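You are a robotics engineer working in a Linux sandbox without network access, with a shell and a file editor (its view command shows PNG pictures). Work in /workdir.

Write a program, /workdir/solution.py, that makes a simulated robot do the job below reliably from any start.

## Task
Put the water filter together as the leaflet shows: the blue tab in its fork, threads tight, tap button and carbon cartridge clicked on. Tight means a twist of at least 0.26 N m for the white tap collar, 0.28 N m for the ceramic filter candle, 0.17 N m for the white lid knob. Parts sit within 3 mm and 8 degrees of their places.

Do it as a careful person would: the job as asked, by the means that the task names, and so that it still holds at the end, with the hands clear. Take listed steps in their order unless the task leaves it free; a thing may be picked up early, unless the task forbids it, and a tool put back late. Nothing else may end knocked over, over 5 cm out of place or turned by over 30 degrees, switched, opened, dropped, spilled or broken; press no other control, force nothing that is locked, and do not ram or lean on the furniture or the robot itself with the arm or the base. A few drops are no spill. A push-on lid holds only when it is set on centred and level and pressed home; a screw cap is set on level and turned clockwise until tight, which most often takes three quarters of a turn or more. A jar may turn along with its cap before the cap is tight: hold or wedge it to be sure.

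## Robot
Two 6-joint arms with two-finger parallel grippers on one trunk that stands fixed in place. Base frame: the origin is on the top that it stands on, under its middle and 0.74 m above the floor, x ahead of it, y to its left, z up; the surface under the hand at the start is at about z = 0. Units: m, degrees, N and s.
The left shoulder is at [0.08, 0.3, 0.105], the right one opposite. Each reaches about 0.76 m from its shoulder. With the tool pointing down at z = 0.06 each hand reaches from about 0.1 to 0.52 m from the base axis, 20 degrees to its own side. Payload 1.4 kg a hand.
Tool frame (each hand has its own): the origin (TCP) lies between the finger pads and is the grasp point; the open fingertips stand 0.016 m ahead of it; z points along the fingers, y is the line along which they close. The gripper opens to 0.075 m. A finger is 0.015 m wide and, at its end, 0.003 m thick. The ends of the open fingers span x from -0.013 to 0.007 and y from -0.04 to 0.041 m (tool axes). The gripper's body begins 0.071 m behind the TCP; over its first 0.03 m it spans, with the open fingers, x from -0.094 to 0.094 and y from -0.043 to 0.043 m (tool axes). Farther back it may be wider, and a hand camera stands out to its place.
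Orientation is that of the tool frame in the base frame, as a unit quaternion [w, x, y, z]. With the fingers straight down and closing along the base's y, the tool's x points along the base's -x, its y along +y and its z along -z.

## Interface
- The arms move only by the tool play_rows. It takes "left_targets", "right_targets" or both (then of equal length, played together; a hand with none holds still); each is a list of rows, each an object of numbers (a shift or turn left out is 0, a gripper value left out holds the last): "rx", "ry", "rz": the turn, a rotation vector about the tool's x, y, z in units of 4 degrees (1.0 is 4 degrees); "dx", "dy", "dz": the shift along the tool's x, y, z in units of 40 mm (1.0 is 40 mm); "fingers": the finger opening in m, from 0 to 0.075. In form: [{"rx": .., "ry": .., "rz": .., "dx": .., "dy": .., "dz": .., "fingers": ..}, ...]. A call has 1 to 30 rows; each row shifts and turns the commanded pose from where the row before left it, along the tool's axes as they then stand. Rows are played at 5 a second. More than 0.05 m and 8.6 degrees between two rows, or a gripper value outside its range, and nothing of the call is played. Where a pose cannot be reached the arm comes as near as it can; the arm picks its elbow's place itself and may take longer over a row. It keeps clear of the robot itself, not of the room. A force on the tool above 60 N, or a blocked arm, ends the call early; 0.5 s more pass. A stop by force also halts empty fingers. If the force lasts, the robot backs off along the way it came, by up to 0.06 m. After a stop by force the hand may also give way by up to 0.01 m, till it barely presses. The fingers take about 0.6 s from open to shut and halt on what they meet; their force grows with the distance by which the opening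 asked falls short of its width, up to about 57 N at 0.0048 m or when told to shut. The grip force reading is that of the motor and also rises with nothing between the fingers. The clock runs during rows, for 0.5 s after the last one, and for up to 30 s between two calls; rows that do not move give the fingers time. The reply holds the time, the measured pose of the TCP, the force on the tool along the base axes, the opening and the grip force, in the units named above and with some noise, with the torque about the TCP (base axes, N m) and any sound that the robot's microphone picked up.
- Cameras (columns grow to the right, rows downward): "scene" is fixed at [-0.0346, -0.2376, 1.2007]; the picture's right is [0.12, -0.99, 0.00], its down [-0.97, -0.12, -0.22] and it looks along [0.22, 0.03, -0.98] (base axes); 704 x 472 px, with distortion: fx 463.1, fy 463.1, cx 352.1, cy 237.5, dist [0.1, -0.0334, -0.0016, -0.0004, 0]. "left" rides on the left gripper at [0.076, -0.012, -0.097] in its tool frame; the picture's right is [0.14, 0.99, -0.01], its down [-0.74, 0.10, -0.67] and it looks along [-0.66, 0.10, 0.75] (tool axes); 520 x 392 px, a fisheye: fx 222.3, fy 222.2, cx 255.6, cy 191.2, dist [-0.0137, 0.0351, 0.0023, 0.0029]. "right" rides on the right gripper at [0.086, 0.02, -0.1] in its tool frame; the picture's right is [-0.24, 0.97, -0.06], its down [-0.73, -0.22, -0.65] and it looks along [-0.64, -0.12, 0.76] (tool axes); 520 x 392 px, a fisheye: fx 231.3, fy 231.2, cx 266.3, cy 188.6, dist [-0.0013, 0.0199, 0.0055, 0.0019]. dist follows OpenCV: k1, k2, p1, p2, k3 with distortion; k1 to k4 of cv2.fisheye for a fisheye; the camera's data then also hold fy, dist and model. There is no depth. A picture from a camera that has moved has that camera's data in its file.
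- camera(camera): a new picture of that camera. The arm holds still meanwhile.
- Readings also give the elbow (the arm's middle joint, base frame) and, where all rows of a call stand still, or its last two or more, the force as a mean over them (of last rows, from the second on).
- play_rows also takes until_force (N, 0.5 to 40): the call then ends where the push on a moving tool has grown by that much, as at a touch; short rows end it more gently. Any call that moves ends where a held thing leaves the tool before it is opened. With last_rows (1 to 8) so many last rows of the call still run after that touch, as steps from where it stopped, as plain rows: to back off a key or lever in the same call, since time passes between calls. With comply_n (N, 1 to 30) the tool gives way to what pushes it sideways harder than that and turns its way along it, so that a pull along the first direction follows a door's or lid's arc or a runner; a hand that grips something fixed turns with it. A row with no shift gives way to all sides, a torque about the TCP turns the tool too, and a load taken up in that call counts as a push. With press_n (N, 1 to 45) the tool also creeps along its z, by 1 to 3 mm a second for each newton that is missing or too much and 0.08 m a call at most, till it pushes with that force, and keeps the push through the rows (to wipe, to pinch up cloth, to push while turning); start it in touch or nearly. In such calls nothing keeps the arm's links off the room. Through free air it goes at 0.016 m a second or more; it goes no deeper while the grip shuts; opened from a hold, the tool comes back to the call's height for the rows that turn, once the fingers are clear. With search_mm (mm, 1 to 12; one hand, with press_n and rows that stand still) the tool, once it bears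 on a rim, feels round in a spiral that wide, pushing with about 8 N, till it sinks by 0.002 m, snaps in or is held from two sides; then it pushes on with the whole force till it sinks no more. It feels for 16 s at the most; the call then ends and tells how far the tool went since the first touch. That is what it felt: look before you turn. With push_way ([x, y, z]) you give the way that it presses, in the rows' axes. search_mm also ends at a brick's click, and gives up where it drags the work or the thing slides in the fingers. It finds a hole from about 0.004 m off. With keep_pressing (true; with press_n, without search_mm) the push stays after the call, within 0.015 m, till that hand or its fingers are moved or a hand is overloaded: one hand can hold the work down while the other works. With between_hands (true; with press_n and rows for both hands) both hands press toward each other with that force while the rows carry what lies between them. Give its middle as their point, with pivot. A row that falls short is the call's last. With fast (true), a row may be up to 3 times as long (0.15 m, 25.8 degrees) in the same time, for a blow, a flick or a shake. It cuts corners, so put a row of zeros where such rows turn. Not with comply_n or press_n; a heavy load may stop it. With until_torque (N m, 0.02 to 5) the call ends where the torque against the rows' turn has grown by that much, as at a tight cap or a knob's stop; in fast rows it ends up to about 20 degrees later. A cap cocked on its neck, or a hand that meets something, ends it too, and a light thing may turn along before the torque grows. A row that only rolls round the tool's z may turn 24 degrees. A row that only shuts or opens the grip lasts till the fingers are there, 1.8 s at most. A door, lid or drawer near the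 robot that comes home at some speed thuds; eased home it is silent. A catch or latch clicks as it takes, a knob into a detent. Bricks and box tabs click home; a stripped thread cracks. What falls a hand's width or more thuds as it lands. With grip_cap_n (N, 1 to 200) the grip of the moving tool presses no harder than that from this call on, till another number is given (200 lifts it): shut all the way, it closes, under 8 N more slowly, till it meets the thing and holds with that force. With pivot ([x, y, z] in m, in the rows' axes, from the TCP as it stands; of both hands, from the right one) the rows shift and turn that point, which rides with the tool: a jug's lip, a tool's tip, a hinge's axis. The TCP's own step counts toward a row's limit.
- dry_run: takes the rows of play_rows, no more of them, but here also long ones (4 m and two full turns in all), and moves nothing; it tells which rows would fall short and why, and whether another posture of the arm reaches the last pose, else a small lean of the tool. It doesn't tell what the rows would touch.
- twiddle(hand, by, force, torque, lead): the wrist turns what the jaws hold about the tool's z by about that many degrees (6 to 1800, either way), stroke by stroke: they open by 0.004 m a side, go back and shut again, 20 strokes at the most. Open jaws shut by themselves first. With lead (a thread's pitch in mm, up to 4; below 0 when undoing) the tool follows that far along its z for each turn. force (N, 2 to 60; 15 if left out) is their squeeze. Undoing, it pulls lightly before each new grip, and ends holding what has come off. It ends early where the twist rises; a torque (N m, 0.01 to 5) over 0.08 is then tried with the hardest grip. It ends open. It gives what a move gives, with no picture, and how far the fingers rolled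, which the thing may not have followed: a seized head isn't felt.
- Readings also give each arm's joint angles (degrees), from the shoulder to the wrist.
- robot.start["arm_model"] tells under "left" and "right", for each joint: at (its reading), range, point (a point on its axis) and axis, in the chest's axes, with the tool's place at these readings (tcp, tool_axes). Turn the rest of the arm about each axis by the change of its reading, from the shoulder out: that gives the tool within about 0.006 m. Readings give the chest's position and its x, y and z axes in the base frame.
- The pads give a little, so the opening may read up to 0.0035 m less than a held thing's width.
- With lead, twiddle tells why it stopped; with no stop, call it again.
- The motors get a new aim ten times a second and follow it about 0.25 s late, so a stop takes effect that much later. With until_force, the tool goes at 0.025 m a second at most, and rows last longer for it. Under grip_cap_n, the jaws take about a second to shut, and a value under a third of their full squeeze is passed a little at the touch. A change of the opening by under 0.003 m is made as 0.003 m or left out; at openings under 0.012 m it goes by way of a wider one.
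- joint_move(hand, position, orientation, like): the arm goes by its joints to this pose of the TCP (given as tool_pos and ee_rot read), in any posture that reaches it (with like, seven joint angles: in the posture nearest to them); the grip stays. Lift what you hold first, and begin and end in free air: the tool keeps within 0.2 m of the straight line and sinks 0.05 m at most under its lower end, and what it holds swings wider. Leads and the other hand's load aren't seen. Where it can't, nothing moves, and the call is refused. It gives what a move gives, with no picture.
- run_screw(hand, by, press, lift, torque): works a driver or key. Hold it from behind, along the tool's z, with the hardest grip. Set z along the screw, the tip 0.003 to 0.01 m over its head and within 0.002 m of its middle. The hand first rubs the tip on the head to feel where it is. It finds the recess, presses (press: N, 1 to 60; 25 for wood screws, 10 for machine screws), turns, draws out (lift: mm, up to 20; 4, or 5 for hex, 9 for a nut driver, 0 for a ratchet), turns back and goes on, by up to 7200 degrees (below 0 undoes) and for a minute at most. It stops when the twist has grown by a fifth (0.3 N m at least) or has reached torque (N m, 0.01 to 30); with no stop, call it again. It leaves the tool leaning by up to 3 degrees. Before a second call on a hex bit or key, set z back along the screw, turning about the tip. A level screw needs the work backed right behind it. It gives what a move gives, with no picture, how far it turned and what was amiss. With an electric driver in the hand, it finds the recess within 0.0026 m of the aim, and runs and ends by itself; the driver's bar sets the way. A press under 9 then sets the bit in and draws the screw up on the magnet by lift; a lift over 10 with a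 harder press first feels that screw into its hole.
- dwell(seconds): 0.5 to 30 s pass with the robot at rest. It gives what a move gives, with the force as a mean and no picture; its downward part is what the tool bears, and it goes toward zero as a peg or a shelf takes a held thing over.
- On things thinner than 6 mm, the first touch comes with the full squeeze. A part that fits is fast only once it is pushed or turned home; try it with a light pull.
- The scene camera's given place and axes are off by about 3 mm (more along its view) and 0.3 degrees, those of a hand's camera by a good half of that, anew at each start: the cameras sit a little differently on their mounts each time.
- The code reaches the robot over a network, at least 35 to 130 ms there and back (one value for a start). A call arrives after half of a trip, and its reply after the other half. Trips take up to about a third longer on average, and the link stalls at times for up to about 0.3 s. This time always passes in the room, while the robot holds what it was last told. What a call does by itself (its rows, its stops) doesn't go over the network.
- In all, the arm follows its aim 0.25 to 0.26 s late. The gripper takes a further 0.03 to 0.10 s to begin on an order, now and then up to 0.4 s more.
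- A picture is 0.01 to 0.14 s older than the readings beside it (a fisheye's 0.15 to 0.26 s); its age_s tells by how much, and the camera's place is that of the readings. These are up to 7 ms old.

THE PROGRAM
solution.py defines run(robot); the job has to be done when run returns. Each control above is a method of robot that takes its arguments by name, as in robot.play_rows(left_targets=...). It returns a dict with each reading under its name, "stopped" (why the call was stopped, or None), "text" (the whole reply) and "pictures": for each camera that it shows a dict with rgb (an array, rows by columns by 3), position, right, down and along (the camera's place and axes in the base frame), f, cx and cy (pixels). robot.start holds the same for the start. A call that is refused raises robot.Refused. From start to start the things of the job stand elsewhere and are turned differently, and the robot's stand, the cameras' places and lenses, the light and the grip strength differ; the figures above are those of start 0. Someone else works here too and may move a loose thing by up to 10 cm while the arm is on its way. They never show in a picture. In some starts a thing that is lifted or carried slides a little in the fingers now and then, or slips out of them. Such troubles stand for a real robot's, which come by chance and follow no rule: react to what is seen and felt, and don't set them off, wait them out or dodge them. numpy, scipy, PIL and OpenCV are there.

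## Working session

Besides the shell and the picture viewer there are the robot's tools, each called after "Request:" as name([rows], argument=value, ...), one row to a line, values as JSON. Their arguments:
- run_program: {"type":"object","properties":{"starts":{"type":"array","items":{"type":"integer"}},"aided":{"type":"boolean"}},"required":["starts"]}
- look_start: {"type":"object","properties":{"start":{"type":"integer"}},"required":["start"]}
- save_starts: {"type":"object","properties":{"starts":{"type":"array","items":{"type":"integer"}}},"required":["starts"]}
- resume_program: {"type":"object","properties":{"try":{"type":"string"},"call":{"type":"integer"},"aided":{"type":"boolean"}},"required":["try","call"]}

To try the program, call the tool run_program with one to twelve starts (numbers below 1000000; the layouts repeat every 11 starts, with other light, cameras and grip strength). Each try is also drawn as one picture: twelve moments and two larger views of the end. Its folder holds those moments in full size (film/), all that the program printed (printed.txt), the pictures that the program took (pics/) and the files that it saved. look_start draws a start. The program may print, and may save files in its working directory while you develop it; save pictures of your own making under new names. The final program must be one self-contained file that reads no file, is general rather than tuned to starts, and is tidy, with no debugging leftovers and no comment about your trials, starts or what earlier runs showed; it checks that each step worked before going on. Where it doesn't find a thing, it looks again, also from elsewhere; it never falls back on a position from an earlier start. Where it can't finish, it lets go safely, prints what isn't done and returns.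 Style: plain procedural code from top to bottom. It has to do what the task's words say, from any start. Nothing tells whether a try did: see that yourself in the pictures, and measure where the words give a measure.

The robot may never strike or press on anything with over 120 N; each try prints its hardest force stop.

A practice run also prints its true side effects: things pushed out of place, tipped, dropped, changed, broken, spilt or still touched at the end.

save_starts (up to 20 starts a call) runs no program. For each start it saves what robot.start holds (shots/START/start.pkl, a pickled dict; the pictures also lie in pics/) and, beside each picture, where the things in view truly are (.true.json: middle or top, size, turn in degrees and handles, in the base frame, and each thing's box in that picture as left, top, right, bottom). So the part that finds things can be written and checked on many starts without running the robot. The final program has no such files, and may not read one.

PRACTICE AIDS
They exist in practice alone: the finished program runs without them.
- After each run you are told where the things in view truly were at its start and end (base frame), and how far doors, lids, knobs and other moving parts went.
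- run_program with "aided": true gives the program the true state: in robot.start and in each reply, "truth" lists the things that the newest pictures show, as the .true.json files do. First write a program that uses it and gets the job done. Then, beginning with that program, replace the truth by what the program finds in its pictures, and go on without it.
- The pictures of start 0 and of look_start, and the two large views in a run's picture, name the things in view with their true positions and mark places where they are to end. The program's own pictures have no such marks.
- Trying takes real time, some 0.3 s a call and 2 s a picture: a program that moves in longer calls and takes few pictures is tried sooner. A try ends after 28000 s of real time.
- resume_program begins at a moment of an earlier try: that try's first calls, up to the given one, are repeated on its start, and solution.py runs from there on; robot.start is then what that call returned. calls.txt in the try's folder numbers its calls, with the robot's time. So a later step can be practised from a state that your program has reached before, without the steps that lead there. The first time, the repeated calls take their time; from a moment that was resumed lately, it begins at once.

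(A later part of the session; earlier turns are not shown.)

View /tmp/m0.png

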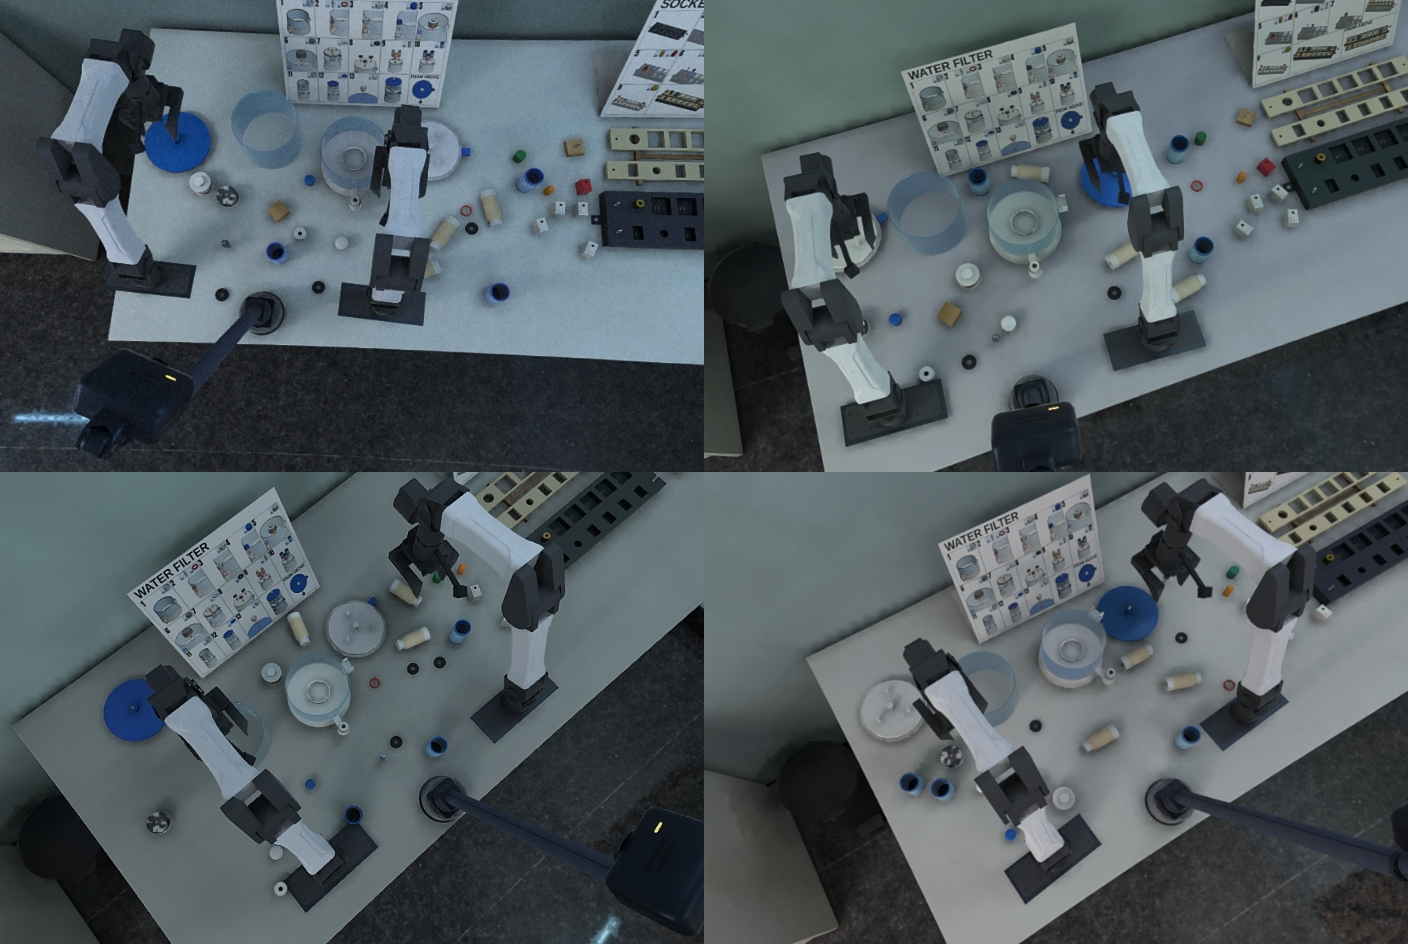

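View /tmp/m1.png

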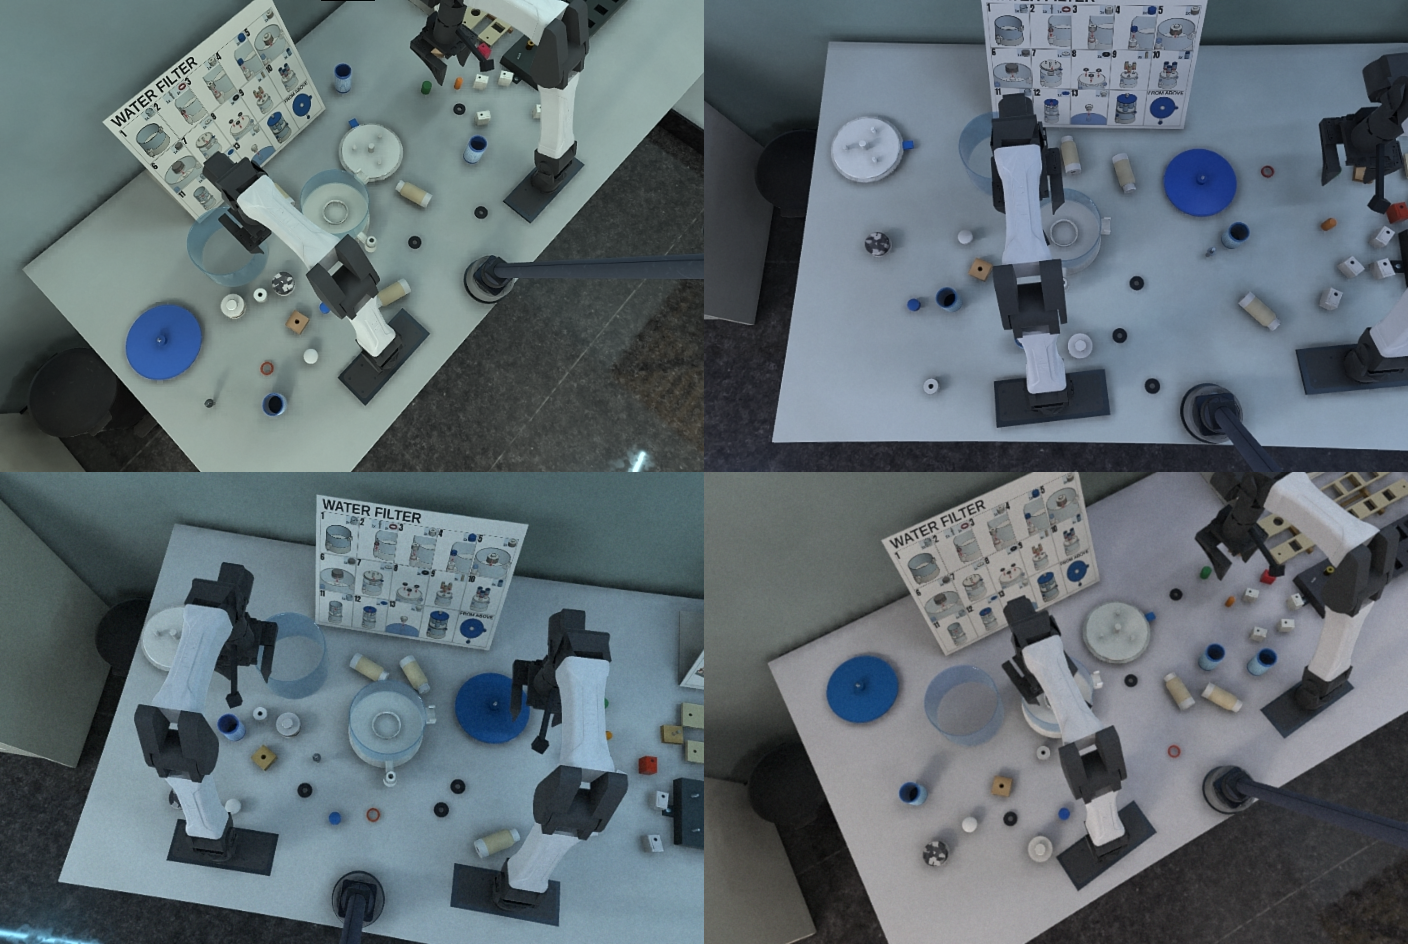

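View /tmp/m2.png

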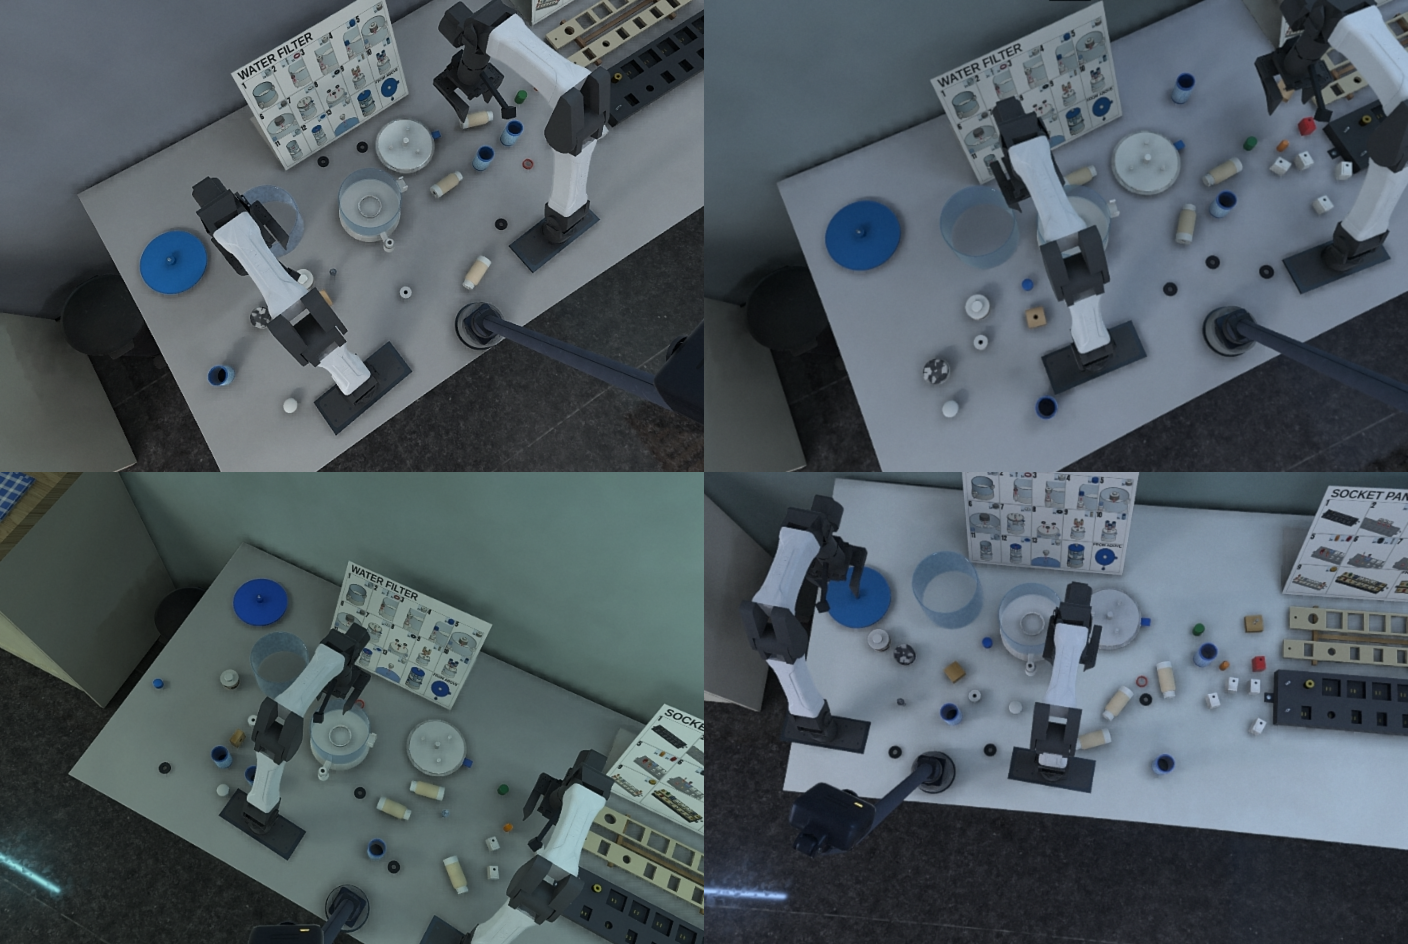

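```bash
cd /workdir; python3 -c "
import json,pickle
for s in range(0,11):
    st=pickle.load(open(f'shots/{s}/start.pkl','rb'))
    print('---',s)
    seen={}
    for c in ['scene','left','right']:
        for t in json.load(open(f'shots/{s}/pics/000_{c}.true.json'))['things']:
            seen[(t['name'],tuple(t['centre']))]=t
    for s2 in [s+11]:
      if s2<20:
        for c in ['scene','left','right']:
          for t in json.load(open(f'shots/{s2}/pics/000_{c}.true.json'))['things']:
            seen[(t['name'],tuple(t['centre']))]=t
    print('; '.join(f\"{k[0].split()[-1]} {k[1][0]:.2f},{k[1][1]:.2f}\" for k in sorted(seen)))
    for k,t in seen.items():
        if k[0] in ('filter base','candle deck'): print('   ',k,t['size'],t['yaw'],t['foot_top_z'])
        if t['tilt']: print('TILT',t)
"
mkdir -p dev; cat > dev/proj.py <<'E'
import numpy as np, cv2, pickle, json
def ray(cam, uv):
    uv=np.asarray(uv,float).reshape(-1,1,2)
    K=np.array([[cam['f'],0,cam['cx']],[0,cam['fy'],cam['cy']],[0,0,1]])
    if cam['model']=='fisheye': n=cv2.fisheye.undistortPoints(uv,K,np.array(cam['dist'],float)).reshape(-1,2)
    else: n=cv2.undistortPoints(uv,K,np.array(cam['dist'],float)).reshape(-1,2)
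    R=np.array([cam['right'],cam['down'],cam['along']]).T
    d=np.c_[n,np.ones(len(n))]@R.T
    return d/np.linalg.norm(d,axis=1,keepdims=True)
def hit(cam,uv,z):
    d=ray(cam,uv);p=np.array(cam['position'])
    return p+d*((z-p[2])/d[:,2])[:,None]
E
python3 -c "
import sys; sys.path.insert(0,'dev')
from proj import *
c=pickle.load(open('shots/6/start.pkl','rb'))['pictures']['scene']
print(hit(c,[(316,165),(490,178)],0), hit(c,[(316,22),(528,52)],0.25))
"
```

```text
--- 0
cartridge 0.29,0.14; washer 0.03,0.11; washer 0.08,-0.13; washer 0.28,-0.51; lid 0.43,0.30; sleeve 0.12,-0.57; sleeve 0.15,-0.02; sleeve 0.42,-0.64; button 0.36,-0.07; deck 0.49,-0.39; tank 0.47,0.05; base 0.40,-0.19; cartridge 0.32,0.21; seal 0.33,-0.49; spindle 0.16,0.12; collar 0.21,-0.07
    ('filter base', (0.398, -0.194, 0.064)) [0.191, 0.226, 0.129] -82.0 [0.0, 0.129]
    ('candle deck', (0.486, -0.393, 0.022)) [0.198, 0.174, 0.045] -86.0 [0.0, 0.045]
--- 1
cartridge 0.26,0.35; washer 0.12,0.12; washer 0.19,-0.24; washer 0.32,-0.43; lid 0.48,-0.33; sleeve 0.23,-0.47; sleeve 0.50,-0.50; sleeve 0.54,0.00; button 0.26,0.26; deck 0.49,0.33; tank 0.48,0.13; base 0.38,-0.09; cartridge 0.32,0.08; seal 0.40,-0.52; spindle 0.15,0.05; collar 0.12,0.21
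    ('filter base', (0.375, -0.085, 0.055)) [0.191, 0.226, 0.129] -92.0 [-0.009, 0.12]
    ('candle deck', (0.494, 0.333, 0.013)) [0.198, 0.174, 0.045] -74.0 [-0.009, 0.036]
--- 2
cartridge 0.39,0.54; washer 0.17,-0.01; washer 0.26,-0.23; washer 0.29,-0.17; lid 0.65,0.43; sleeve 0.10,-0.07; sleeve 0.11,0.19; sleeve 0.28,-0.31; button 0.23,0.22; deck 0.47,-0.13; tank 0.42,0.28; base 0.36,0.06; cartridge 0.50,0.12; seal 0.32,-0.07; spindle 0.16,0.05; collar 0.09,0.42
    ('filter base', (0.363, 0.059, 0.055)) [0.171, 0.203, 0.116] -97.0 [-0.003, 0.113]
    ('candle deck', (0.465, -0.134, 0.017)) [0.178, 0.156, 0.04] -71.0 [-0.003, 0.037]
--- 3
cartridge 0.39,0.36; washer 0.31,-0.31; washer 0.34,0.15; lid 0.45,-0.24; sleeve 0.09,-0.13; sleeve 0.33,0.42; sleeve 0.38,0.47; button 0.16,0.35; deck 0.58,0.40; candle 0.21,-0.22; candle 0.33,-0.17; tank 0.47,0.21; base 0.41,-0.05; cartridge 0.15,0.20; seal 0.14,-0.32; spindle 0.46,-0.38; collar 0.25,0.30
    ('filter base', (0.414, -0.049, 0.06)) [0.182, 0.216, 0.123] -75.0 [-0.001, 0.122]
    ('candle deck', (0.583, 0.403, 0.02)) [0.189, 0.166, 0.043] -77.0 [-0.001, 0.042]
TILT {'name': 'ceramic filter candle', 'centre': [0.332, -0.173, 0.017], 'size': [0.036, 0.036, 0.089], 'yaw': -96.0, 'tilt': 90, 'foot_top_z': [-0.001, 0.035], 'box': [329, 12, 446, 86]}
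TILT {'name': 'ceramic filter candle', 'centre': [0.211, -0.224, 0.017], 'size': [0.036, 0.036, 0.089], 'yaw': -113.0, 'tilt': 90, 'foot_top_z': [-0.001, 0.035]}
--- 4
cartridge 0.34,0.34; washer 0.12,-0.13; washer 0.19,0.05; washer 0.35,-0.32; lid 0.44,0.62; sleeve 0.16,0.54; sleeve 0.24,-0.23; sleeve 0.63,-0.15; button 0.23,0.32; deck 0.45,-0.06; tank 0.48,0.38; base 0.35,0.13; cartridge 0.39,0.46; seal 0.23,0.50; spindle 0.26,0.64; collar 0.36,0.40
    ('filter base', (0.347, 0.131, 0.055)) [0.183, 0.217, 0.124] -91.0 [-0.007, 0.117]
    ('candle deck', (0.445, -0.06, 0.015)) [0.19, 0.167, 0.043] -18.0 [-0.007, 0.037]
--- 5
cartridge 0.40,0.62; washer 0.06,0.10; washer 0.16,0.15; washer 0.27,0.10; lid 0.47,-0.06; sleeve 0.17,0.34; sleeve 0.27,0.48; sleeve 0.34,-0.11; button 0.27,0.56; deck 0.62,0.63; tank 0.56,0.36; base 0.35,0.24; cartridge 0.15,0.23; seal 0.48,-0.21; spindle 0.31,-0.05; collar 0.11,0.53
    ('filter base', (0.354, 0.237, 0.049)) [0.169, 0.2, 0.114] -97.0 [-0.008, 0.106]
    ('candle deck', (0.622, 0.634, 0.012)) [0.175, 0.154, 0.04] -89.0 [-0.008, 0.032]
--- 6
cartridge 0.15,0.40; washer 0.20,0.15; washer 0.21,-0.15; washer 0.26,-0.18; lid 0.45,-0.24; sleeve 0.20,-0.40; sleeve 0.31,0.33; sleeve 0.37,-0.42; button 0.15,0.08; deck 0.51,0.50; tank 0.49,0.23; base 0.34,-0.02; cartridge 0.34,0.21; seal 0.17,-0.00; spindle 0.27,0.14; collar 0.35,0.28
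    ('filter base', (0.341, -0.016, 0.061)) [0.185, 0.219, 0.125] -78.0 [-0.001, 0.124]
    ('candle deck', (0.508, 0.499, 0.021)) [0.192, 0.169, 0.044] -87.0 [-0.001, 0.043]
--- 7
cartridge 0.26,0.62; washer 0.23,0.45; washer 0.34,0.02; washer 0.46,-0.21; lid 0.69,0.57; sleeve 0.19,-0.25; sleeve 0.27,-0.16; sleeve 0.39,0.59; button 0.17,0.34; deck 0.46,-0.04; tank 0.49,0.39; base 0.37,0.20; cartridge 0.14,0.43; seal 0.14,0.04; spindle 0.49,0.26; collar 0.31,0.30
    ('filter base', (0.366, 0.205, 0.061)) [0.186, 0.221, 0.126] -110.0 [-0.002, 0.124]
    ('candle deck', (0.456, -0.036, 0.02)) [0.193, 0.17, 0.044] -99.0 [-0.002, 0.042]
--- 8
cartridge 0.33,0.40; washer 0.15,-0.21; washer 0.54,-0.07; washer 0.57,0.04; lid 0.57,0.49; sleeve 0.27,0.53; sleeve 0.31,-0.28; sleeve 0.32,-0.38; button 0.33,0.32; deck 0.47,-0.17; tank 0.50,0.25; base 0.36,0.03; cartridge 0.34,0.27; seal 0.23,-0.38; spindle 0.31,0.20; collar 0.17,0.09
    ('filter base', (0.359, 0.028, 0.05)) [0.17, 0.202, 0.115] -103.0 [-0.008, 0.108]
    ('candle deck', (0.466, -0.165, 0.013)) [0.177, 0.155, 0.04] -107.0 [-0.008, 0.033]
--- 9
cartridge 0.16,0.63; washer 0.09,-0.14; washer 0.13,0.08; washer 0.15,-0.04; lid 0.52,0.69; sleeve 0.00,0.43; sleeve 0.27,-0.11; sleeve 0.57,-0.15; button 0.26,0.38; deck 0.44,-0.01; tank 0.41,0.43; base 0.31,0.23; cartridge 0.25,0.50; seal 0.51,0.28; spindle 0.51,0.30; collar 0.18,0.52
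    ('filter base', (0.312, 0.231, 0.054)) [0.184, 0.219, 0.125] -95.0 [-0.008, 0.117]
    ('candle deck', (0.44, -0.009, 0.014)) [0.191, 0.168, 0.044] -83.0 [-0.008, 0.036]
--- 10
cartridge 0.48,0.36; washer 0.04,0.61; washer 0.14,-0.05; washer 0.26,0.12; lid 0.61,0.69; sleeve 0.14,0.48; sleeve 0.15,0.38; sleeve 0.15,0.01; button 0.23,0.78; deck 0.48,0.00; tank 0.45,0.50; base 0.34,0.24; cartridge 0.34,0.61; seal 0.48,0.26; spindle 0.33,-0.10; collar 0.28,0.48
    ('filter base', (0.336, 0.236, 0.058)) [0.18, 0.214, 0.122] -80.0 [-0.003, 0.118]
    ('candle deck', (0.482, 0.0, 0.018)) [0.187, 0.164, 0.043] -86.0 [-0.003, 0.039]
[[ 0.57003515  0.20559306  0.        ]
 [ 0.60102502 -0.21131684  0.        ]] [[ 0.76597192  0.21552336  0.25      ]
 [ 0.76064051 -0.21332779  0.25      ]]
```

```bash
cd /workdir; cat > solution.py <<'E'
import numpy as np, os, sys, pickle
from scipy.spatial.transform import Rotation as Rot
from PIL import Image

def pose(r,h):
    q=r[h+'_ee_rot']
    return np.array(r[h+'_tool_pos']), Rot.from_quat([q[1],q[2],q[3],q[0]]).as_matrix()
def quat(R):
    q=Rot.from_matrix(R).as_quat(); return [float(q[3]),float(q[0]),float(q[1]),float(q[2])]
DOWN=np.diag([-1.,1,-1])
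def run(robot):
    print(os.getcwd(), os.listdir('.'), os.path.exists('/workdir/dev'), sys.version, [a for a in dir(robot) if not a.startswith('_')])
    r=robot.start
    print(r.keys())
    h='right'
    def rows(p0,R0,p1,R1):
        rv=Rot.from_matrix(R0.T@R1).as_rotvec()
        n=int(max(1,np.ceil(np.linalg.norm(p1-p0)/0.03),np.ceil(np.degrees(np.linalg.norm(rv))/7)))
        out=[];R=R0
        for i in range(n):
            d=R.T@(p1-p0)/n/0.04; w=np.degrees(rv)/n/4
            out.append(dict(dx=d[0],dy=d[1],dz=d[2],rx=w[0],ry=w[1],rz=w[2]))
            R=R@Rot.from_rotvec(rv/n).as_matrix()
        return out
    p,R=pose(r,h)
    def go(p1,R1):
        nonlocal p,R
        rr=rows(p,R,np.array(p1),R1)
        print(robot.dry_run(right_targets=rr)['text'])
        r=robot.play_rows(right_targets=rr)
        print('cmd',p1,quat(R1)); print(r['text'], list(r['pictures']), r.keys())
        p,R=np.array(p1),R1
    go([0.4,-0.3,0.25],DOWN)
    Rl=Rot.from_euler('y',-10,degrees=True).as_matrix()@DOWN
    for x,y,z in [(0.6,-0.14,0.2),(0.6,-0.03,0.2),(0.55,0.08,0.2),(0.55,0.08,0.15),(0.52,-0.03,0.15),(0.52,-0.14,0.15)]:
        go([x,y,z],Rl)
        r=robot.camera(camera='right')
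        print(r['text'])
E
```

```text
(no output)
```

Request:
run_program(starts=[6], aided=true)

```text
start 6: the program ran to its end; ended at 11 s after 20 calls; force stops 1, the hardest at 66 N; side effects: none; picture: runs/003_start6/film.png
truly, at the start (base frame, m): filter base middle [0.341, -0.016, 0.061], turned -78.0 degrees; red tap seal middle [0.172, -0.004, 0.001], turned -61.0 degrees; tap spindle middle [0.271, 0.136, 0.028], turned -157.0 degrees; mineral stone cartridge middle [0.338, 0.214, 0.018], turned -98.0 degrees; candle deck middle [0.508, 0.499, 0.021], turned -87.0 degrees; black rubber washer middle [0.202, 0.152, 0.001], turned -155.0 degrees; blue mesh sleeve middle [0.308, 0.333, 0.032], turned -130.0 degrees; black rubber washer middle [0.263, -0.179, 0.001], turned 176.0 degrees; blue mesh sleeve middle [0.369, -0.424, 0.032], turned 19.0 degrees; black rubber washer middle [0.207, -0.149, 0.001], turned -65.0 degrees; blue mesh sleeve middle [0.205, -0.398, 0.032], turned 137.0 degrees; clear upper tank middle [0.486, 0.231, 0.055], turned 175.0 degrees; blue filter lid middle [0.454, -0.236, 0.022], turned -30.0 degrees; white tap collar middle [0.354, 0.283, 0.009], turned -110.0 degrees; blue tap button middle [0.152, 0.076, 0.008], turned -144.0 degrees; black carbon cartridge middle [0.146, 0.404, 0.013], turned -171.0 degrees
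truly, at the end (base frame, m): filter base middle [0.341, -0.016, 0.061], turned -78.0 degrees; red tap seal middle [0.172, -0.004, 0.001], turned -61.0 degrees; tap spindle middle [0.271, 0.136, 0.028], turned -157.0 degrees; mineral stone cartridge middle [0.338, 0.214, 0.018], turned -98.0 degrees; candle deck middle [0.508, 0.499, 0.021], turned -87.0 degrees; black rubber washer middle [0.202, 0.152, 0.001], turned -155.0 degrees; blue mesh sleeve middle [0.308, 0.333, 0.032], turned -130.0 degrees; black rubber washer middle [0.263, -0.179, 0.001], turned 176.0 degrees; blue mesh sleeve middle [0.369, -0.424, 0.032], turned 19.0 degrees; black rubber washer middle [0.207, -0.149, 0.001], turned -65.0 degrees; blue mesh sleeve middle [0.205, -0.398, 0.032], turned 137.0 degrees; clear upper tank middle [0.486, 0.231, 0.055], turned 175.0 degrees; blue filter lid middle [0.454, -0.236, 0.022], turned -30.0 degrees; white tap collar middle [0.354, 0.283, 0.009], turned -110.0 degrees; blue tap button middle [0.152, 0.076, 0.008], turned -144.0 degrees; black carbon cartridge middle [0.146, 0.404, 0.013], turned -171.0 degrees
ning: 0.075
left_finger_force: 0.0
left_joint angles: [0.2, 24.9, 0.0, 72.7, 82.4, 89.8, 0.3]
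left_elbow: [0.191, 0.2991, 0.345]
right_tool_pos: [0.3646, -0.2306, 0.1325]
right_ee_rot: [0.057, 0.002, 0.998, 0.03]
right_contact_force: [3.0, 1.1, 1.9]
right_wrist_torque: [-0.06, 0.0, -0.03]
right_opening: 0.075
right_finger_force: 0.1
right_joint angles: [10.2, 11.8, 0.0, 89.2, 72.0, 87.8, 10.5]
right_elbow: [0.133, -0.2869, 0.363]
right joints allow a turn about the tool's z of: [110.0, -130.0]
chest position: [0.0, 0.0001, 0.1049]
chest axes: [[1.0, 0.0, 0.0], [0.0, 1.0, 0.0], [0.0, 0.0, 1.0]]
stops so far: 1, the hardest at 66 N [] dict_keys(['stopped', 'text', 'time_s', 'left_tool_pos', 'left_ee_rot', 'left_contact_force', 'left_wrist_torque', 'left_opening', 'left_finger_force', 'left_joint angles', 'left_elbow', 'right_tool_pos', 'right_ee_rot', 'right_contact_force', 'right_wrist_torque', 'right_opening', 'right_finger_force', 'right_joint angles', 'right_elbow', "right joints allow a turn about the tool's z of", 'chest position', 'chest axes', 'stops so far', 'truth', 'pictures'])
taken
every row is in reach
cmd [0.52, -0.14, 0.15] [0.08715574274765815, 0.0, 0.9961946980917454, 0.0]
time_s: 10.7
left_tool_pos: [0.3979, 0.2977, 0.1315]
left_ee_rot: [0.0, -0.001, 1.0, -0.002]
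left_contact_force: [-0.1, -0.2, 0.4]
left_wrist_torque: [-0.01, 0.05, -0.02]
left_opening: 0.075
left_finger_force: 0.0
left_joint angles: [0.2, 24.9, 0.0, 72.7, 82.4, 89.8, 0.3]
left_elbow: [0.191, 0.2991, 0.345]
right_tool_pos: [0.3644, -0.342, 0.1266]
right_ee_rot: [0.058, 0.002, 0.998, 0.029]
right_contact_force: [-1.7, 1.2, -0.8]
right_wrist_torque: [-0.01, -0.01, 0.0]
right_opening: 0.075
right_finger_force: 0.0
right_joint angles: [-9.0, 11.6, 0.0, 90.7, 71.7, 85.7, -8.6]
right_elbow: [0.132, -0.3107, 0.3641]
right joints allow a turn about the tool's z of: [130.0, -110.0]
chest position: [0.0, 0.0001, 0.1049]
chest axes: [[1.0, 0.0, 0.0], [0.0, 1.0, 0.0], [0.0, 0.0, 1.0]]
stops so far: 1, the hardest at 66 N [] dict_keys(['stopped', 'text', 'time_s', 'left_tool_pos', 'left_ee_rot', 'left_contact_force', 'left_wrist_torque', 'left_opening', 'left_finger_force', 'left_joint angles', 'left_elbow', 'right_tool_pos', 'right_ee_rot', 'right_contact_force', 'right_wrist_torque', 'right_opening', 'right_finger_force', 'right_joint angles', 'right_elbow', "right joints allow a turn about the tool's z of", 'chest position', 'chest axes', 'stops so far', 'truth', 'pictures'])
taken
```

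```bash
cd /workdir; ls -R runs/003_start6; cat runs/003_start6/calls.txt; grep -v "^left_\|^chest" runs/003_start6/printed.txt | cut -c1-400
```

```text
runs/003_start6:
calls.txt
film
film.png
pics
printed.txt
solution.py

runs/003_start6/film:
00_0s.png
01_0s.png
02_5s.png
03_5s.png
04_5s.png
05_5s.png
06_11s.png
07_11s.png
08_11s.png
09_11s.png
10_11s.png
11_11s.png

runs/003_start6/pics:
000_left.json
000_left.png
000_right.json
000_right.png
000_scene.json
000_scene.png
005_right.json
005_right.png
008_right.json
008_right.png
012_right.json
012_right.png
015_right.json
015_right.png
018_right.json
018_right.png
022_right.json
022_right.png
1 0.1 s dry_run
2 0.9 s play_rows
3 1.0 s dry_run
4 2.2 s play_rows
5 2.3 s camera
6 2.4 s dry_run
7 3.4 s play_rows
8 3.5 s camera
9 3.6 s dry_run
10 5.2 s play_rows
11 5.2 s camera
12 5.3 s dry_run
13 7.6 s play_rows
14 7.7 s camera
15 7.8 s dry_run
16 9.2 s play_rows
17 9.2 s camera
18 9.3 s dry_run
19 10.7 s play_rows
20 10.8 s camera
/workdir/runs/003_start6 ['.link', 'solution.py', 'printed.txt', 'pics'] True 3.13.15 (main, Aug  5 2026, 12:25:43) [GCC 15.3.0] ['Refused', 'start']
dict_keys(['stopped', 'text', 'time_s', 'left_tool_pos', 'left_ee_rot', 'left_contact_force', 'left_wrist_torque', 'left_opening', 'left_finger_force', 'left_joint angles', 'left_elbow', 'right_tool_pos', 'right_ee_rot', 'right_contact_force', 'right_wrist_torque', 'right_opening', 'right_finger_force', 'right_joint angles', 'right_elbow', 'chest position', 'chest axes', 'truth', 'pictures', 'arm_
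right hand would fall short: row 1, 2, 3, 4 (row 1: joint 4 at its end (1 is at the shoulder); short by 0.007 m and 0.0 degrees; no clear posture reaches the last pose from here; it does with the tool turned by [21.0, -21.0, 0.0] degrees about the base axes)
cmd [0.4, -0.3, 0.25] [0.0, 0.0, 1.0, 0.0]
time_s: 0.9
right_tool_pos: [0.3992, -0.298, 0.1543]
right_ee_rot: [0.003, 0.002, 1.0, 0.002]
right_contact_force: [-3.1, -0.2, -1.5]
right_wrist_torque: [0.01, -0.02, 0.01]
right_opening: 0.075
right_finger_force: 0.0
right_joint angles: [0.2, 25.8, 0.0, 66.0, 87.9, 89.8, 0.4]
right_elbow: [0.195, -0.3001, 0.3429]
right hand out of reach, approached as far as the arm can: row 1 (row 1: joint 4 at its end (1 is at the shoulder); short by 0.006 m and 0.0 degrees)
right joints allow a turn about the tool's z of: [120.0, -120.0]
right hand would fall short: row 3, 4, 5, 6, 7, 8, 9 (row 3: joint 4 at its end (1 is at the shoulder); short by 0.03 m and 1.0 degrees; no clear posture reaches the last pose from here; it does with the tool turned by [21.0, -21.0, 4.0] degrees about the base axes)
cmd [0.6, -0.14, 0.2] [0.08715574274765815, 0.0, 0.9961946980917454, 0.0]
time_s: 2.2
right_tool_pos: [0.4513, -0.2571, 0.1394]
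right_ee_rot: [0.033, 0.0, 0.999, 0.003]
right_contact_force: [-6.4, -0.8, -2.8]
right_wrist_torque: [0.02, -0.07, -0.01]
right_opening: 0.075
right_finger_force: 0.0
right_joint angles: [5.7, 36.6, 0.0, 52.3, 87.3, 90.1, 5.7]
right_elbow: [0.2359, -0.2819, 0.3169]
right hand out of reach, approached as far as the arm can: row 3 (row 3: joint 4 at its end (1 is at the shoulder); short by 0.02 m and 0.0 degrees)
right joints allow a turn about the tool's z of: [110.0, -130.0]
taken
right hand would fall short: row 2, 4 (row 2: joint 4 at its end (1 is at the shoulder); short by 0.019 m and 0.0 degrees; no clear posture reaches the last pose from here; it does with the tool turned by [15.0, 0.0, 1.0] degrees about the base axes)
cmd [0.6, -0.03, 0.2] [0.08715574274765815, 0.0, 0.9961946980917454, 0.0]
time_s: 3.4
right_tool_pos: [0.4525, -0.2285, 0.1385]
right_ee_rot: [0.038, -0.001, 0.999, 0.004]
right_contact_force: [2.5, 0.4, 0.4]
right_wrist_torque: [0.02, -0.04, 0.01]
right_opening: 0.075
right_finger_force: 0.1
right_joint angles: [9.4, 37.5, 0.0, 50.9, 87.2, 90.2, 9.3]
right_elbow: [0.238, -0.2709, 0.315]
right hand out of reach, approached as far as the arm can: row 2 (row 2: joint 4 at its end (1 is at the shoulder); short by 0.028 m and 0.0 degrees)
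right joints allow a turn about the tool's z of: [110.0, -130.0]
taken
every row is in reach
cmd [0.55, 0.08, 0.2] [0.08715574274765815, 0.0, 0.9961946980917454, 0.0]
time_s: 5.2
right_tool_pos: [0.399, -0.1209, 0.1436]
right_ee_rot: [0.031, -0.001, 1.0, 0.003]
right_contact_force: [0.0, 0.3, -0.9]
right_wrist_torque: [0.03, 0.0, 0.01]
right_opening: 0.075
right_finger_force: 0.0
right_joint angles: [25.5, 33.0, 0.0, 57.1, 86.6, 91.2, 25.4]
right_elbow: [0.2081, -0.229, 0.326]
right joints allow a turn about the tool's z of: [90.0, -150.0]
taken
every row is in reach
cmd [0.55, 0.08, 0.15] [0.08715574274765815, 0.0, 0.9961946980917454, 0.0]
time_s: 7.6
right_tool_pos: [0.3965, -0.1198, 0.1399]
right_ee_rot: [0.065, 0.001, 0.997, 0.037]
right_contact_force: [-2.1, -2.9, 5.3]
right_wrist_torque: [0.25, 0.02, -0.04]
right_opening: 0.075
right_finger_force: 0.0
right_joint angles: [25.0, 26.1, 0.0, 68.3, 77.1, 89.2, 25.2]
right_elbow: [0.1833, -0.242, 0.342]
right joints allow a turn about the tool's z of: [90.0, -150.0]
stops so far: 1, the hardest at 66 N
stopped in row 2 (right hand): the force on the tool passed its limit at 66 N (the readings are from after the stop); the commanded pose is now the measured one [] dict_keys(['stopped', 'text', 'time_s', 'left_tool_pos', 'left_ee_rot', 'left_contact_force', 'left_wrist_torque', 'left_opening', 'left_finger_force', 'left_joint angles', 'left_elbow', 'right_tool_pos', 'right_ee_rot', 'right_contact_
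taken
every row is in reach
cmd [0.52, -0.03, 0.15] [0.08715574274765815, 0.0, 0.9961946980917454, 0.0]
time_s: 9.2
right_tool_pos: [0.3646, -0.2306, 0.1325]
right_ee_rot: [0.057, 0.002, 0.998, 0.03]
right_contact_force: [3.0, 1.1, 1.9]
right_wrist_torque: [-0.06, 0.0, -0.03]
right_opening: 0.075
right_finger_force: 0.1
right_joint angles: [10.2, 11.8, 0.0, 89.2, 72.0, 87.8, 10.5]
right_elbow: [0.133, -0.2869, 0.363]
right joints allow a turn about the tool's z of: [110.0, -130.0]
stops so far: 1, the hardest at 66 N [] dict_keys(['stopped', 'text', 'time_s', 'left_tool_pos', 'left_ee_rot', 'left_contact_force', 'left_wrist_torque', 'left_opening', 'left_finger_force', 'left_joint angles', 'left_elbow', 'right_tool_pos', 'right_ee_rot', 'right_contact_force', 'right_wrist_torque', 'right_opening', 'right_finger_force', 'right_joint angles', 'right_elbow', "right joints allo
taken
every row is in reach
cmd [0.52, -0.14, 0.15] [0.08715574274765815, 0.0, 0.9961946980917454, 0.0]
time_s: 10.7
right_tool_pos: [0.3644, -0.342, 0.1266]
right_ee_rot: [0.058, 0.002, 0.998, 0.029]
right_contact_force: [-1.7, 1.2, -0.8]
right_wrist_torque: [-0.01, -0.01, 0.0]
right_opening: 0.075
right_finger_force: 0.0
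right_joint angles: [-9.0, 11.6, 0.0, 90.7, 71.7, 85.7, -8.6]
right_elbow: [0.132, -0.3107, 0.3641]
right joints allow a turn about the tool's z of: [130.0, -110.0]
stops so far: 1, the hardest at 66 N [] dict_keys(['stopped', 'text', 'time_s', 'left_tool_pos', 'left_ee_rot', 'left_contact_force', 'left_wrist_torque', 'left_opening', 'left_finger_force', 'left_joint angles', 'left_elbow', 'right_tool_pos', 'right_ee_rot', 'right_contact_force', 'right_wrist_torque', 'right_opening', 'right_finger_force', 'right_joint angles', 'right_elbow', "right joints allo
taken
```

View /workdir/runs/003_start6/film.png

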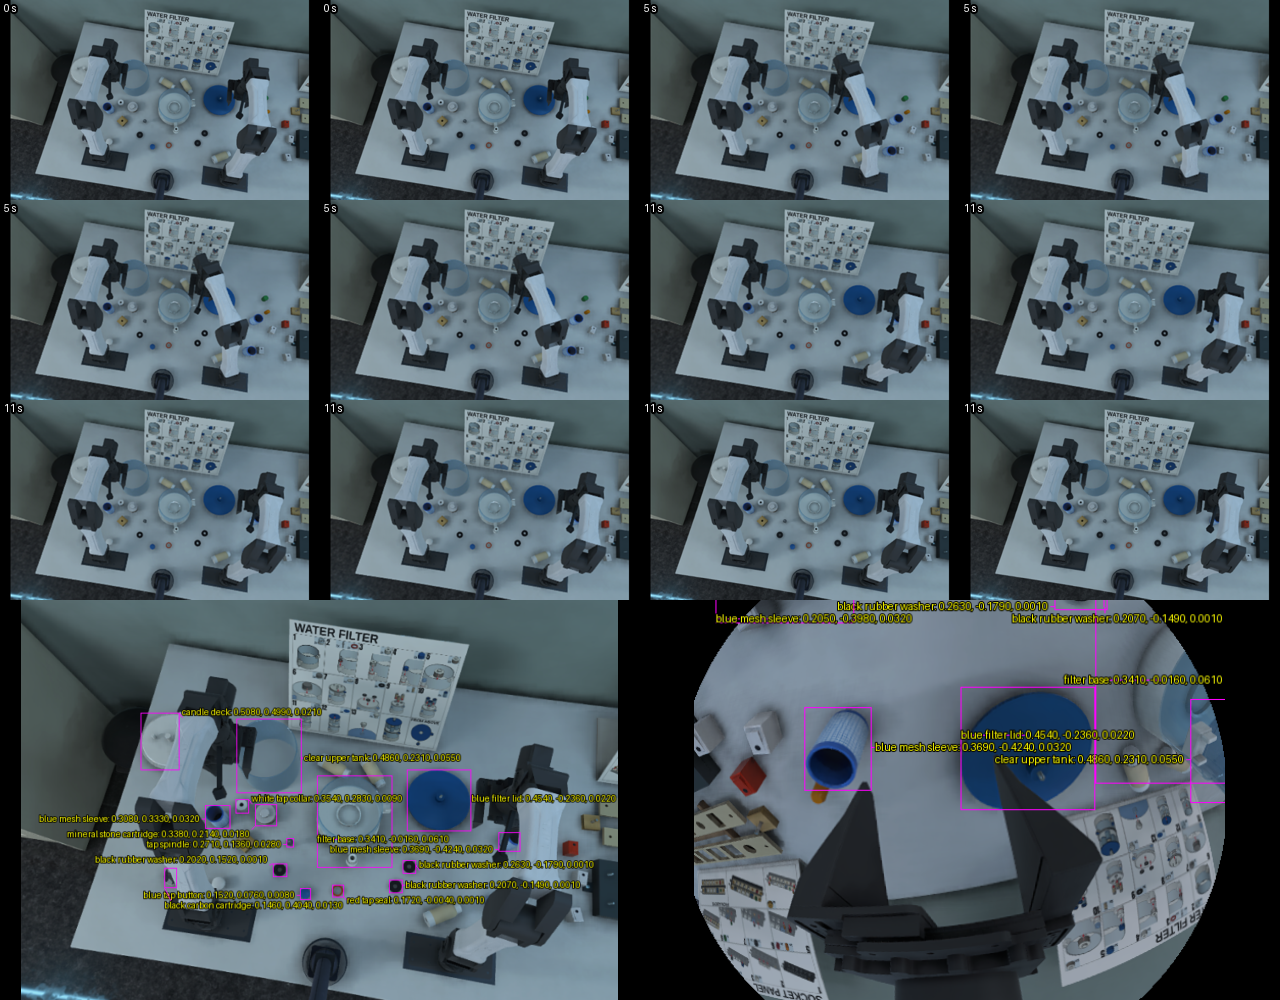

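```bash
cd /workdir; python3 -c "
import pickle,numpy as np
np.set_printoptions(precision=4,suppress=True)
from scipy.spatial.transform import Rotation as Rot
# bring the model to zero angles
for s in [0,1,7,18]:
  st=pickle.load(open(f'shots/{s}/start.pkl','rb'))
  for h in ['left','right']:
    m=st['arm_model'][h]
    P=np.array(m['point']);A=np.array(m['axis']);tcp=np.array(m['tcp']);T=np.array(m['tool_axes']).T
    tgt=[0,0,0,90,90,90,0]
    for j in range(7):
        if j==2: continue
        R=Rot.from_rotvec(A[j]/np.linalg.norm(A[j])*np.radians(tgt[j]-m['at'][j])).as_matrix()
        P[j+1:]=(P[j+1:]-P[j])@R.T+P[j];A[j+1:]=A[j+1:]@R.T;tcp=R@(tcp-P[j])+P[j];T=R@T
    print(s,h,P.round(4).tolist(),A.round(3).tolist(),tcp,T.round(3).tolist(), st['chest position'])
    c=st['pictures'][h];q=st[h+'_ee_rot'];R=Rot.from_quat([q[1],q[2],q[3],q[0]]).as_matrix()
    print('   cam',R.T@(c['position']-st[h+'_tool_pos']),R.T@c['along'],R.T@c['right'],c['f'],c['cx'],c['cy'])
"

```

```text
0 left [[0.06, 0.3, -0.0409], [0.08, 0.3, 0.0], [0.08, 0.3, 0.0], [0.08, 0.2999, 0.264], [0.325, 0.3, 0.3241], [0.3644, 0.3001, 0.2501], [0.325, 0.3, 0.2148]] [[0.0, 0.0, -1.0], [-0.0, 1.0, 0.0], [0.0, 0.0, 0.0], [-0.0, 1.0, -0.0], [-0.0, 1.0, 0.0], [1.0, 0.0, 0.0], [-0.0, 0.0, 1.0]] [0.281  0.3    0.0838] [[-1.0, -0.0, 0.0], [-0.0, 1.0, -0.0], [-0.0, -0.0, -1.0]] [0.0001, 0.0, 0.1051]
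   cam [ 0.0761 -0.0112 -0.0968] [-0.6576  0.1     0.7467] [ 0.1407  0.99   -0.0086] 222.3 255.6 191.2
0 right [[0.06, -0.3, -0.0409], [0.08, -0.3, 0.0], [0.08, -0.3, 0.0], [0.08, -0.3, 0.2641], [0.325, -0.2999, 0.324], [0.3645, -0.3, 0.2501], [0.325, -0.2999, 0.2147]] [[0.0, 0.0, 1.0], [-0.0, 1.0, 0.0], [0.0, 0.0, 0.0], [-0.0, 1.0, -0.0], [-0.0, 1.0, -0.0], [-1.0, -0.0, 0.0], [-0.0, -0.0, -1.0]] [ 0.281  -0.3     0.0837] [[-1.0, -0.0, -0.0], [-0.0, 1.0, -0.0], [0.0, -0.0, -1.0]] [0.0001, 0.0, 0.1051]
   cam [ 0.0861  0.0204 -0.0995] [-0.6409 -0.1156  0.7588] [-0.2432  0.9682 -0.058 ] 231.3 266.3 188.6
1 left [[0.06, 0.3, -0.0409], [0.08, 0.3, 0.0], [0.08, 0.3, 0.0], [0.08, 0.3, 0.2641], [0.325, 0.3, 0.324], [0.3645, 0.3, 0.25], [0.325, 0.3, 0.2147]] [[0.0, 0.0, -1.0], [-0.0, 1.0, 0.0], [0.0, 0.0, 0.0], [-0.0, 1.0, -0.0], [-0.0, 1.0, -0.0], [1.0, 0.0, -0.0], [0.0, 0.0, 1.0]] [0.281  0.3    0.0838] [[-1.0, -0.0, -0.0], [-0.0, 1.0, -0.0], [0.0, -0.0, -1.0]] [0.0002, -0.0001, 0.105]
   cam [ 0.0841 -0.0215 -0.101 ] [-0.5732  0.1572  0.8042] [ 0.1887  0.9804 -0.0571] 231.0 259.6 200.9
1 right [[0.06, -0.3, -0.0409], [0.08, -0.3, 0.0], [0.08, -0.3, 0.0], [0.0799, -0.3, 0.264], [0.325, -0.3, 0.324], [0.3645, -0.2999, 0.25], [0.325, -0.3, 0.2147]] [[0.0, 0.0, 1.0], [-0.0, 1.0, 0.0], [0.0, 0.0, 0.0], [-0.0, 1.0, -0.0], [-0.0, 1.0, -0.0], [-1.0, -0.0, -0.0], [0.0, -0.0, -1.0]] [ 0.281  -0.3     0.0838] [[-1.0, -0.0, 0.0], [-0.0, 1.0, -0.0], [-0.0, -0.0, -1.0]] [0.0002, -0.0001, 0.105]
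   cam [ 0.0823  0.015  -0.0996] [-0.6847 -0.1687  0.7091] [-0.1614  0.9837  0.0781] 223.9 270.5 190.1
7 left [[0.06, 0.3, -0.0409], [0.0799, 0.3, 0.0], [0.0799, 0.3, 0.0], [0.08, 0.3, 0.2641], [0.325, 0.3, 0.3241], [0.3645, 0.3, 0.2501], [0.325, 0.3, 0.2148]] [[0.0, 0.0, -1.0], [0.0, 1.0, 0.0], [0.0, 0.0, 0.0], [0.0, 1.0, -0.0], [0.0, 1.0, 0.0], [1.0, -0.0, 0.0], [0.0, -0.0, 1.0]] [0.281  0.3    0.0838] [[-1.0, -0.0, -0.0], [-0.0, 1.0, 0.0], [0.0, 0.0, -1.0]] [0.0002, -0.0, 0.1051]
   cam [ 0.0841 -0.0139 -0.0966] [-0.6464  0.1884  0.7395] [ 0.1681  0.9804 -0.1029] 229.9 256.9 190.1
7 right [[0.06, -0.3, -0.0409], [0.08, -0.3, 0.0], [0.08, -0.3, 0.0], [0.0799, -0.3, 0.2641], [0.325, -0.3, 0.324], [0.3645, -0.3, 0.25], [0.325, -0.3, 0.2147]] [[0.0, 0.0, 1.0], [0.0, 1.0, 0.0], [0.0, 0.0, 0.0], [0.0, 1.0, 0.0], [0.0, 1.0, 0.0], [-1.0, 0.0, -0.0], [0.0, 0.0, -1.0]] [ 0.281  -0.3     0.0837] [[-1.0, 0.0, 0.0], [0.0, 1.0, 0.0], [-0.0, 0.0, -1.0]] [0.0002, -0.0, 0.1051]
   cam [ 0.0756  0.0166 -0.0949] [-0.6773 -0.1118  0.7271] [-0.1272  0.9913  0.034 ] 225.5 271.9 192.0
18 left [[0.06, 0.3, -0.0409], [0.08, 0.3, 0.0], [0.08, 0.3, 0.0], [0.08, 0.3, 0.264], [0.325, 0.3, 0.3241], [0.3645, 0.3001, 0.25], [0.325, 0.3, 0.2147]] [[0.0, 0.0, -1.0], [-0.0, 1.0, 0.0], [0.0, 0.0, 0.0], [-0.0, 1.0, -0.0], [-0.0, 1.0, -0.0], [1.0, 0.0, -0.0], [0.0, 0.0, 1.0]] [0.2811 0.2999 0.0837] [[-1.0, 0.0, -0.0], [-0.0, 1.0, -0.0], [0.0, -0.0, -1.0]] [-0.0, 0.0001, 0.105]
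   cam [ 0.0839 -0.0114 -0.0971] [-0.5977  0.0715  0.7985] [ 0.1017  0.9948 -0.0129] 219.7 271.0 198.4
18 right [[0.06, -0.3, -0.0409], [0.08, -0.3, 0.0], [0.08, -0.3, 0.0], [0.08, -0.3, 0.2641], [0.325, -0.3, 0.324], [0.3645, -0.3, 0.25], [0.325, -0.3, 0.2147]] [[0.0, 0.0, 1.0], [0.0, 1.0, 0.0], [0.0, 0.0, 0.0], [0.0, 1.0, 0.0], [0.0, 1.0, -0.0], [-1.0, 0.0, 0.0], [-0.0, 0.0, -1.0]] [ 0.281  -0.3     0.0838] [[-1.0, -0.0, -0.0], [-0.0, 1.0, 0.0], [0.0, 0.0, -1.0]] [-0.0, 0.0001, 0.105]
   cam [ 0.0757  0.0158 -0.0961] [-0.6058 -0.0884  0.7907] [-0.1011  0.9943  0.0337] 236.6 268.6 199.4
```

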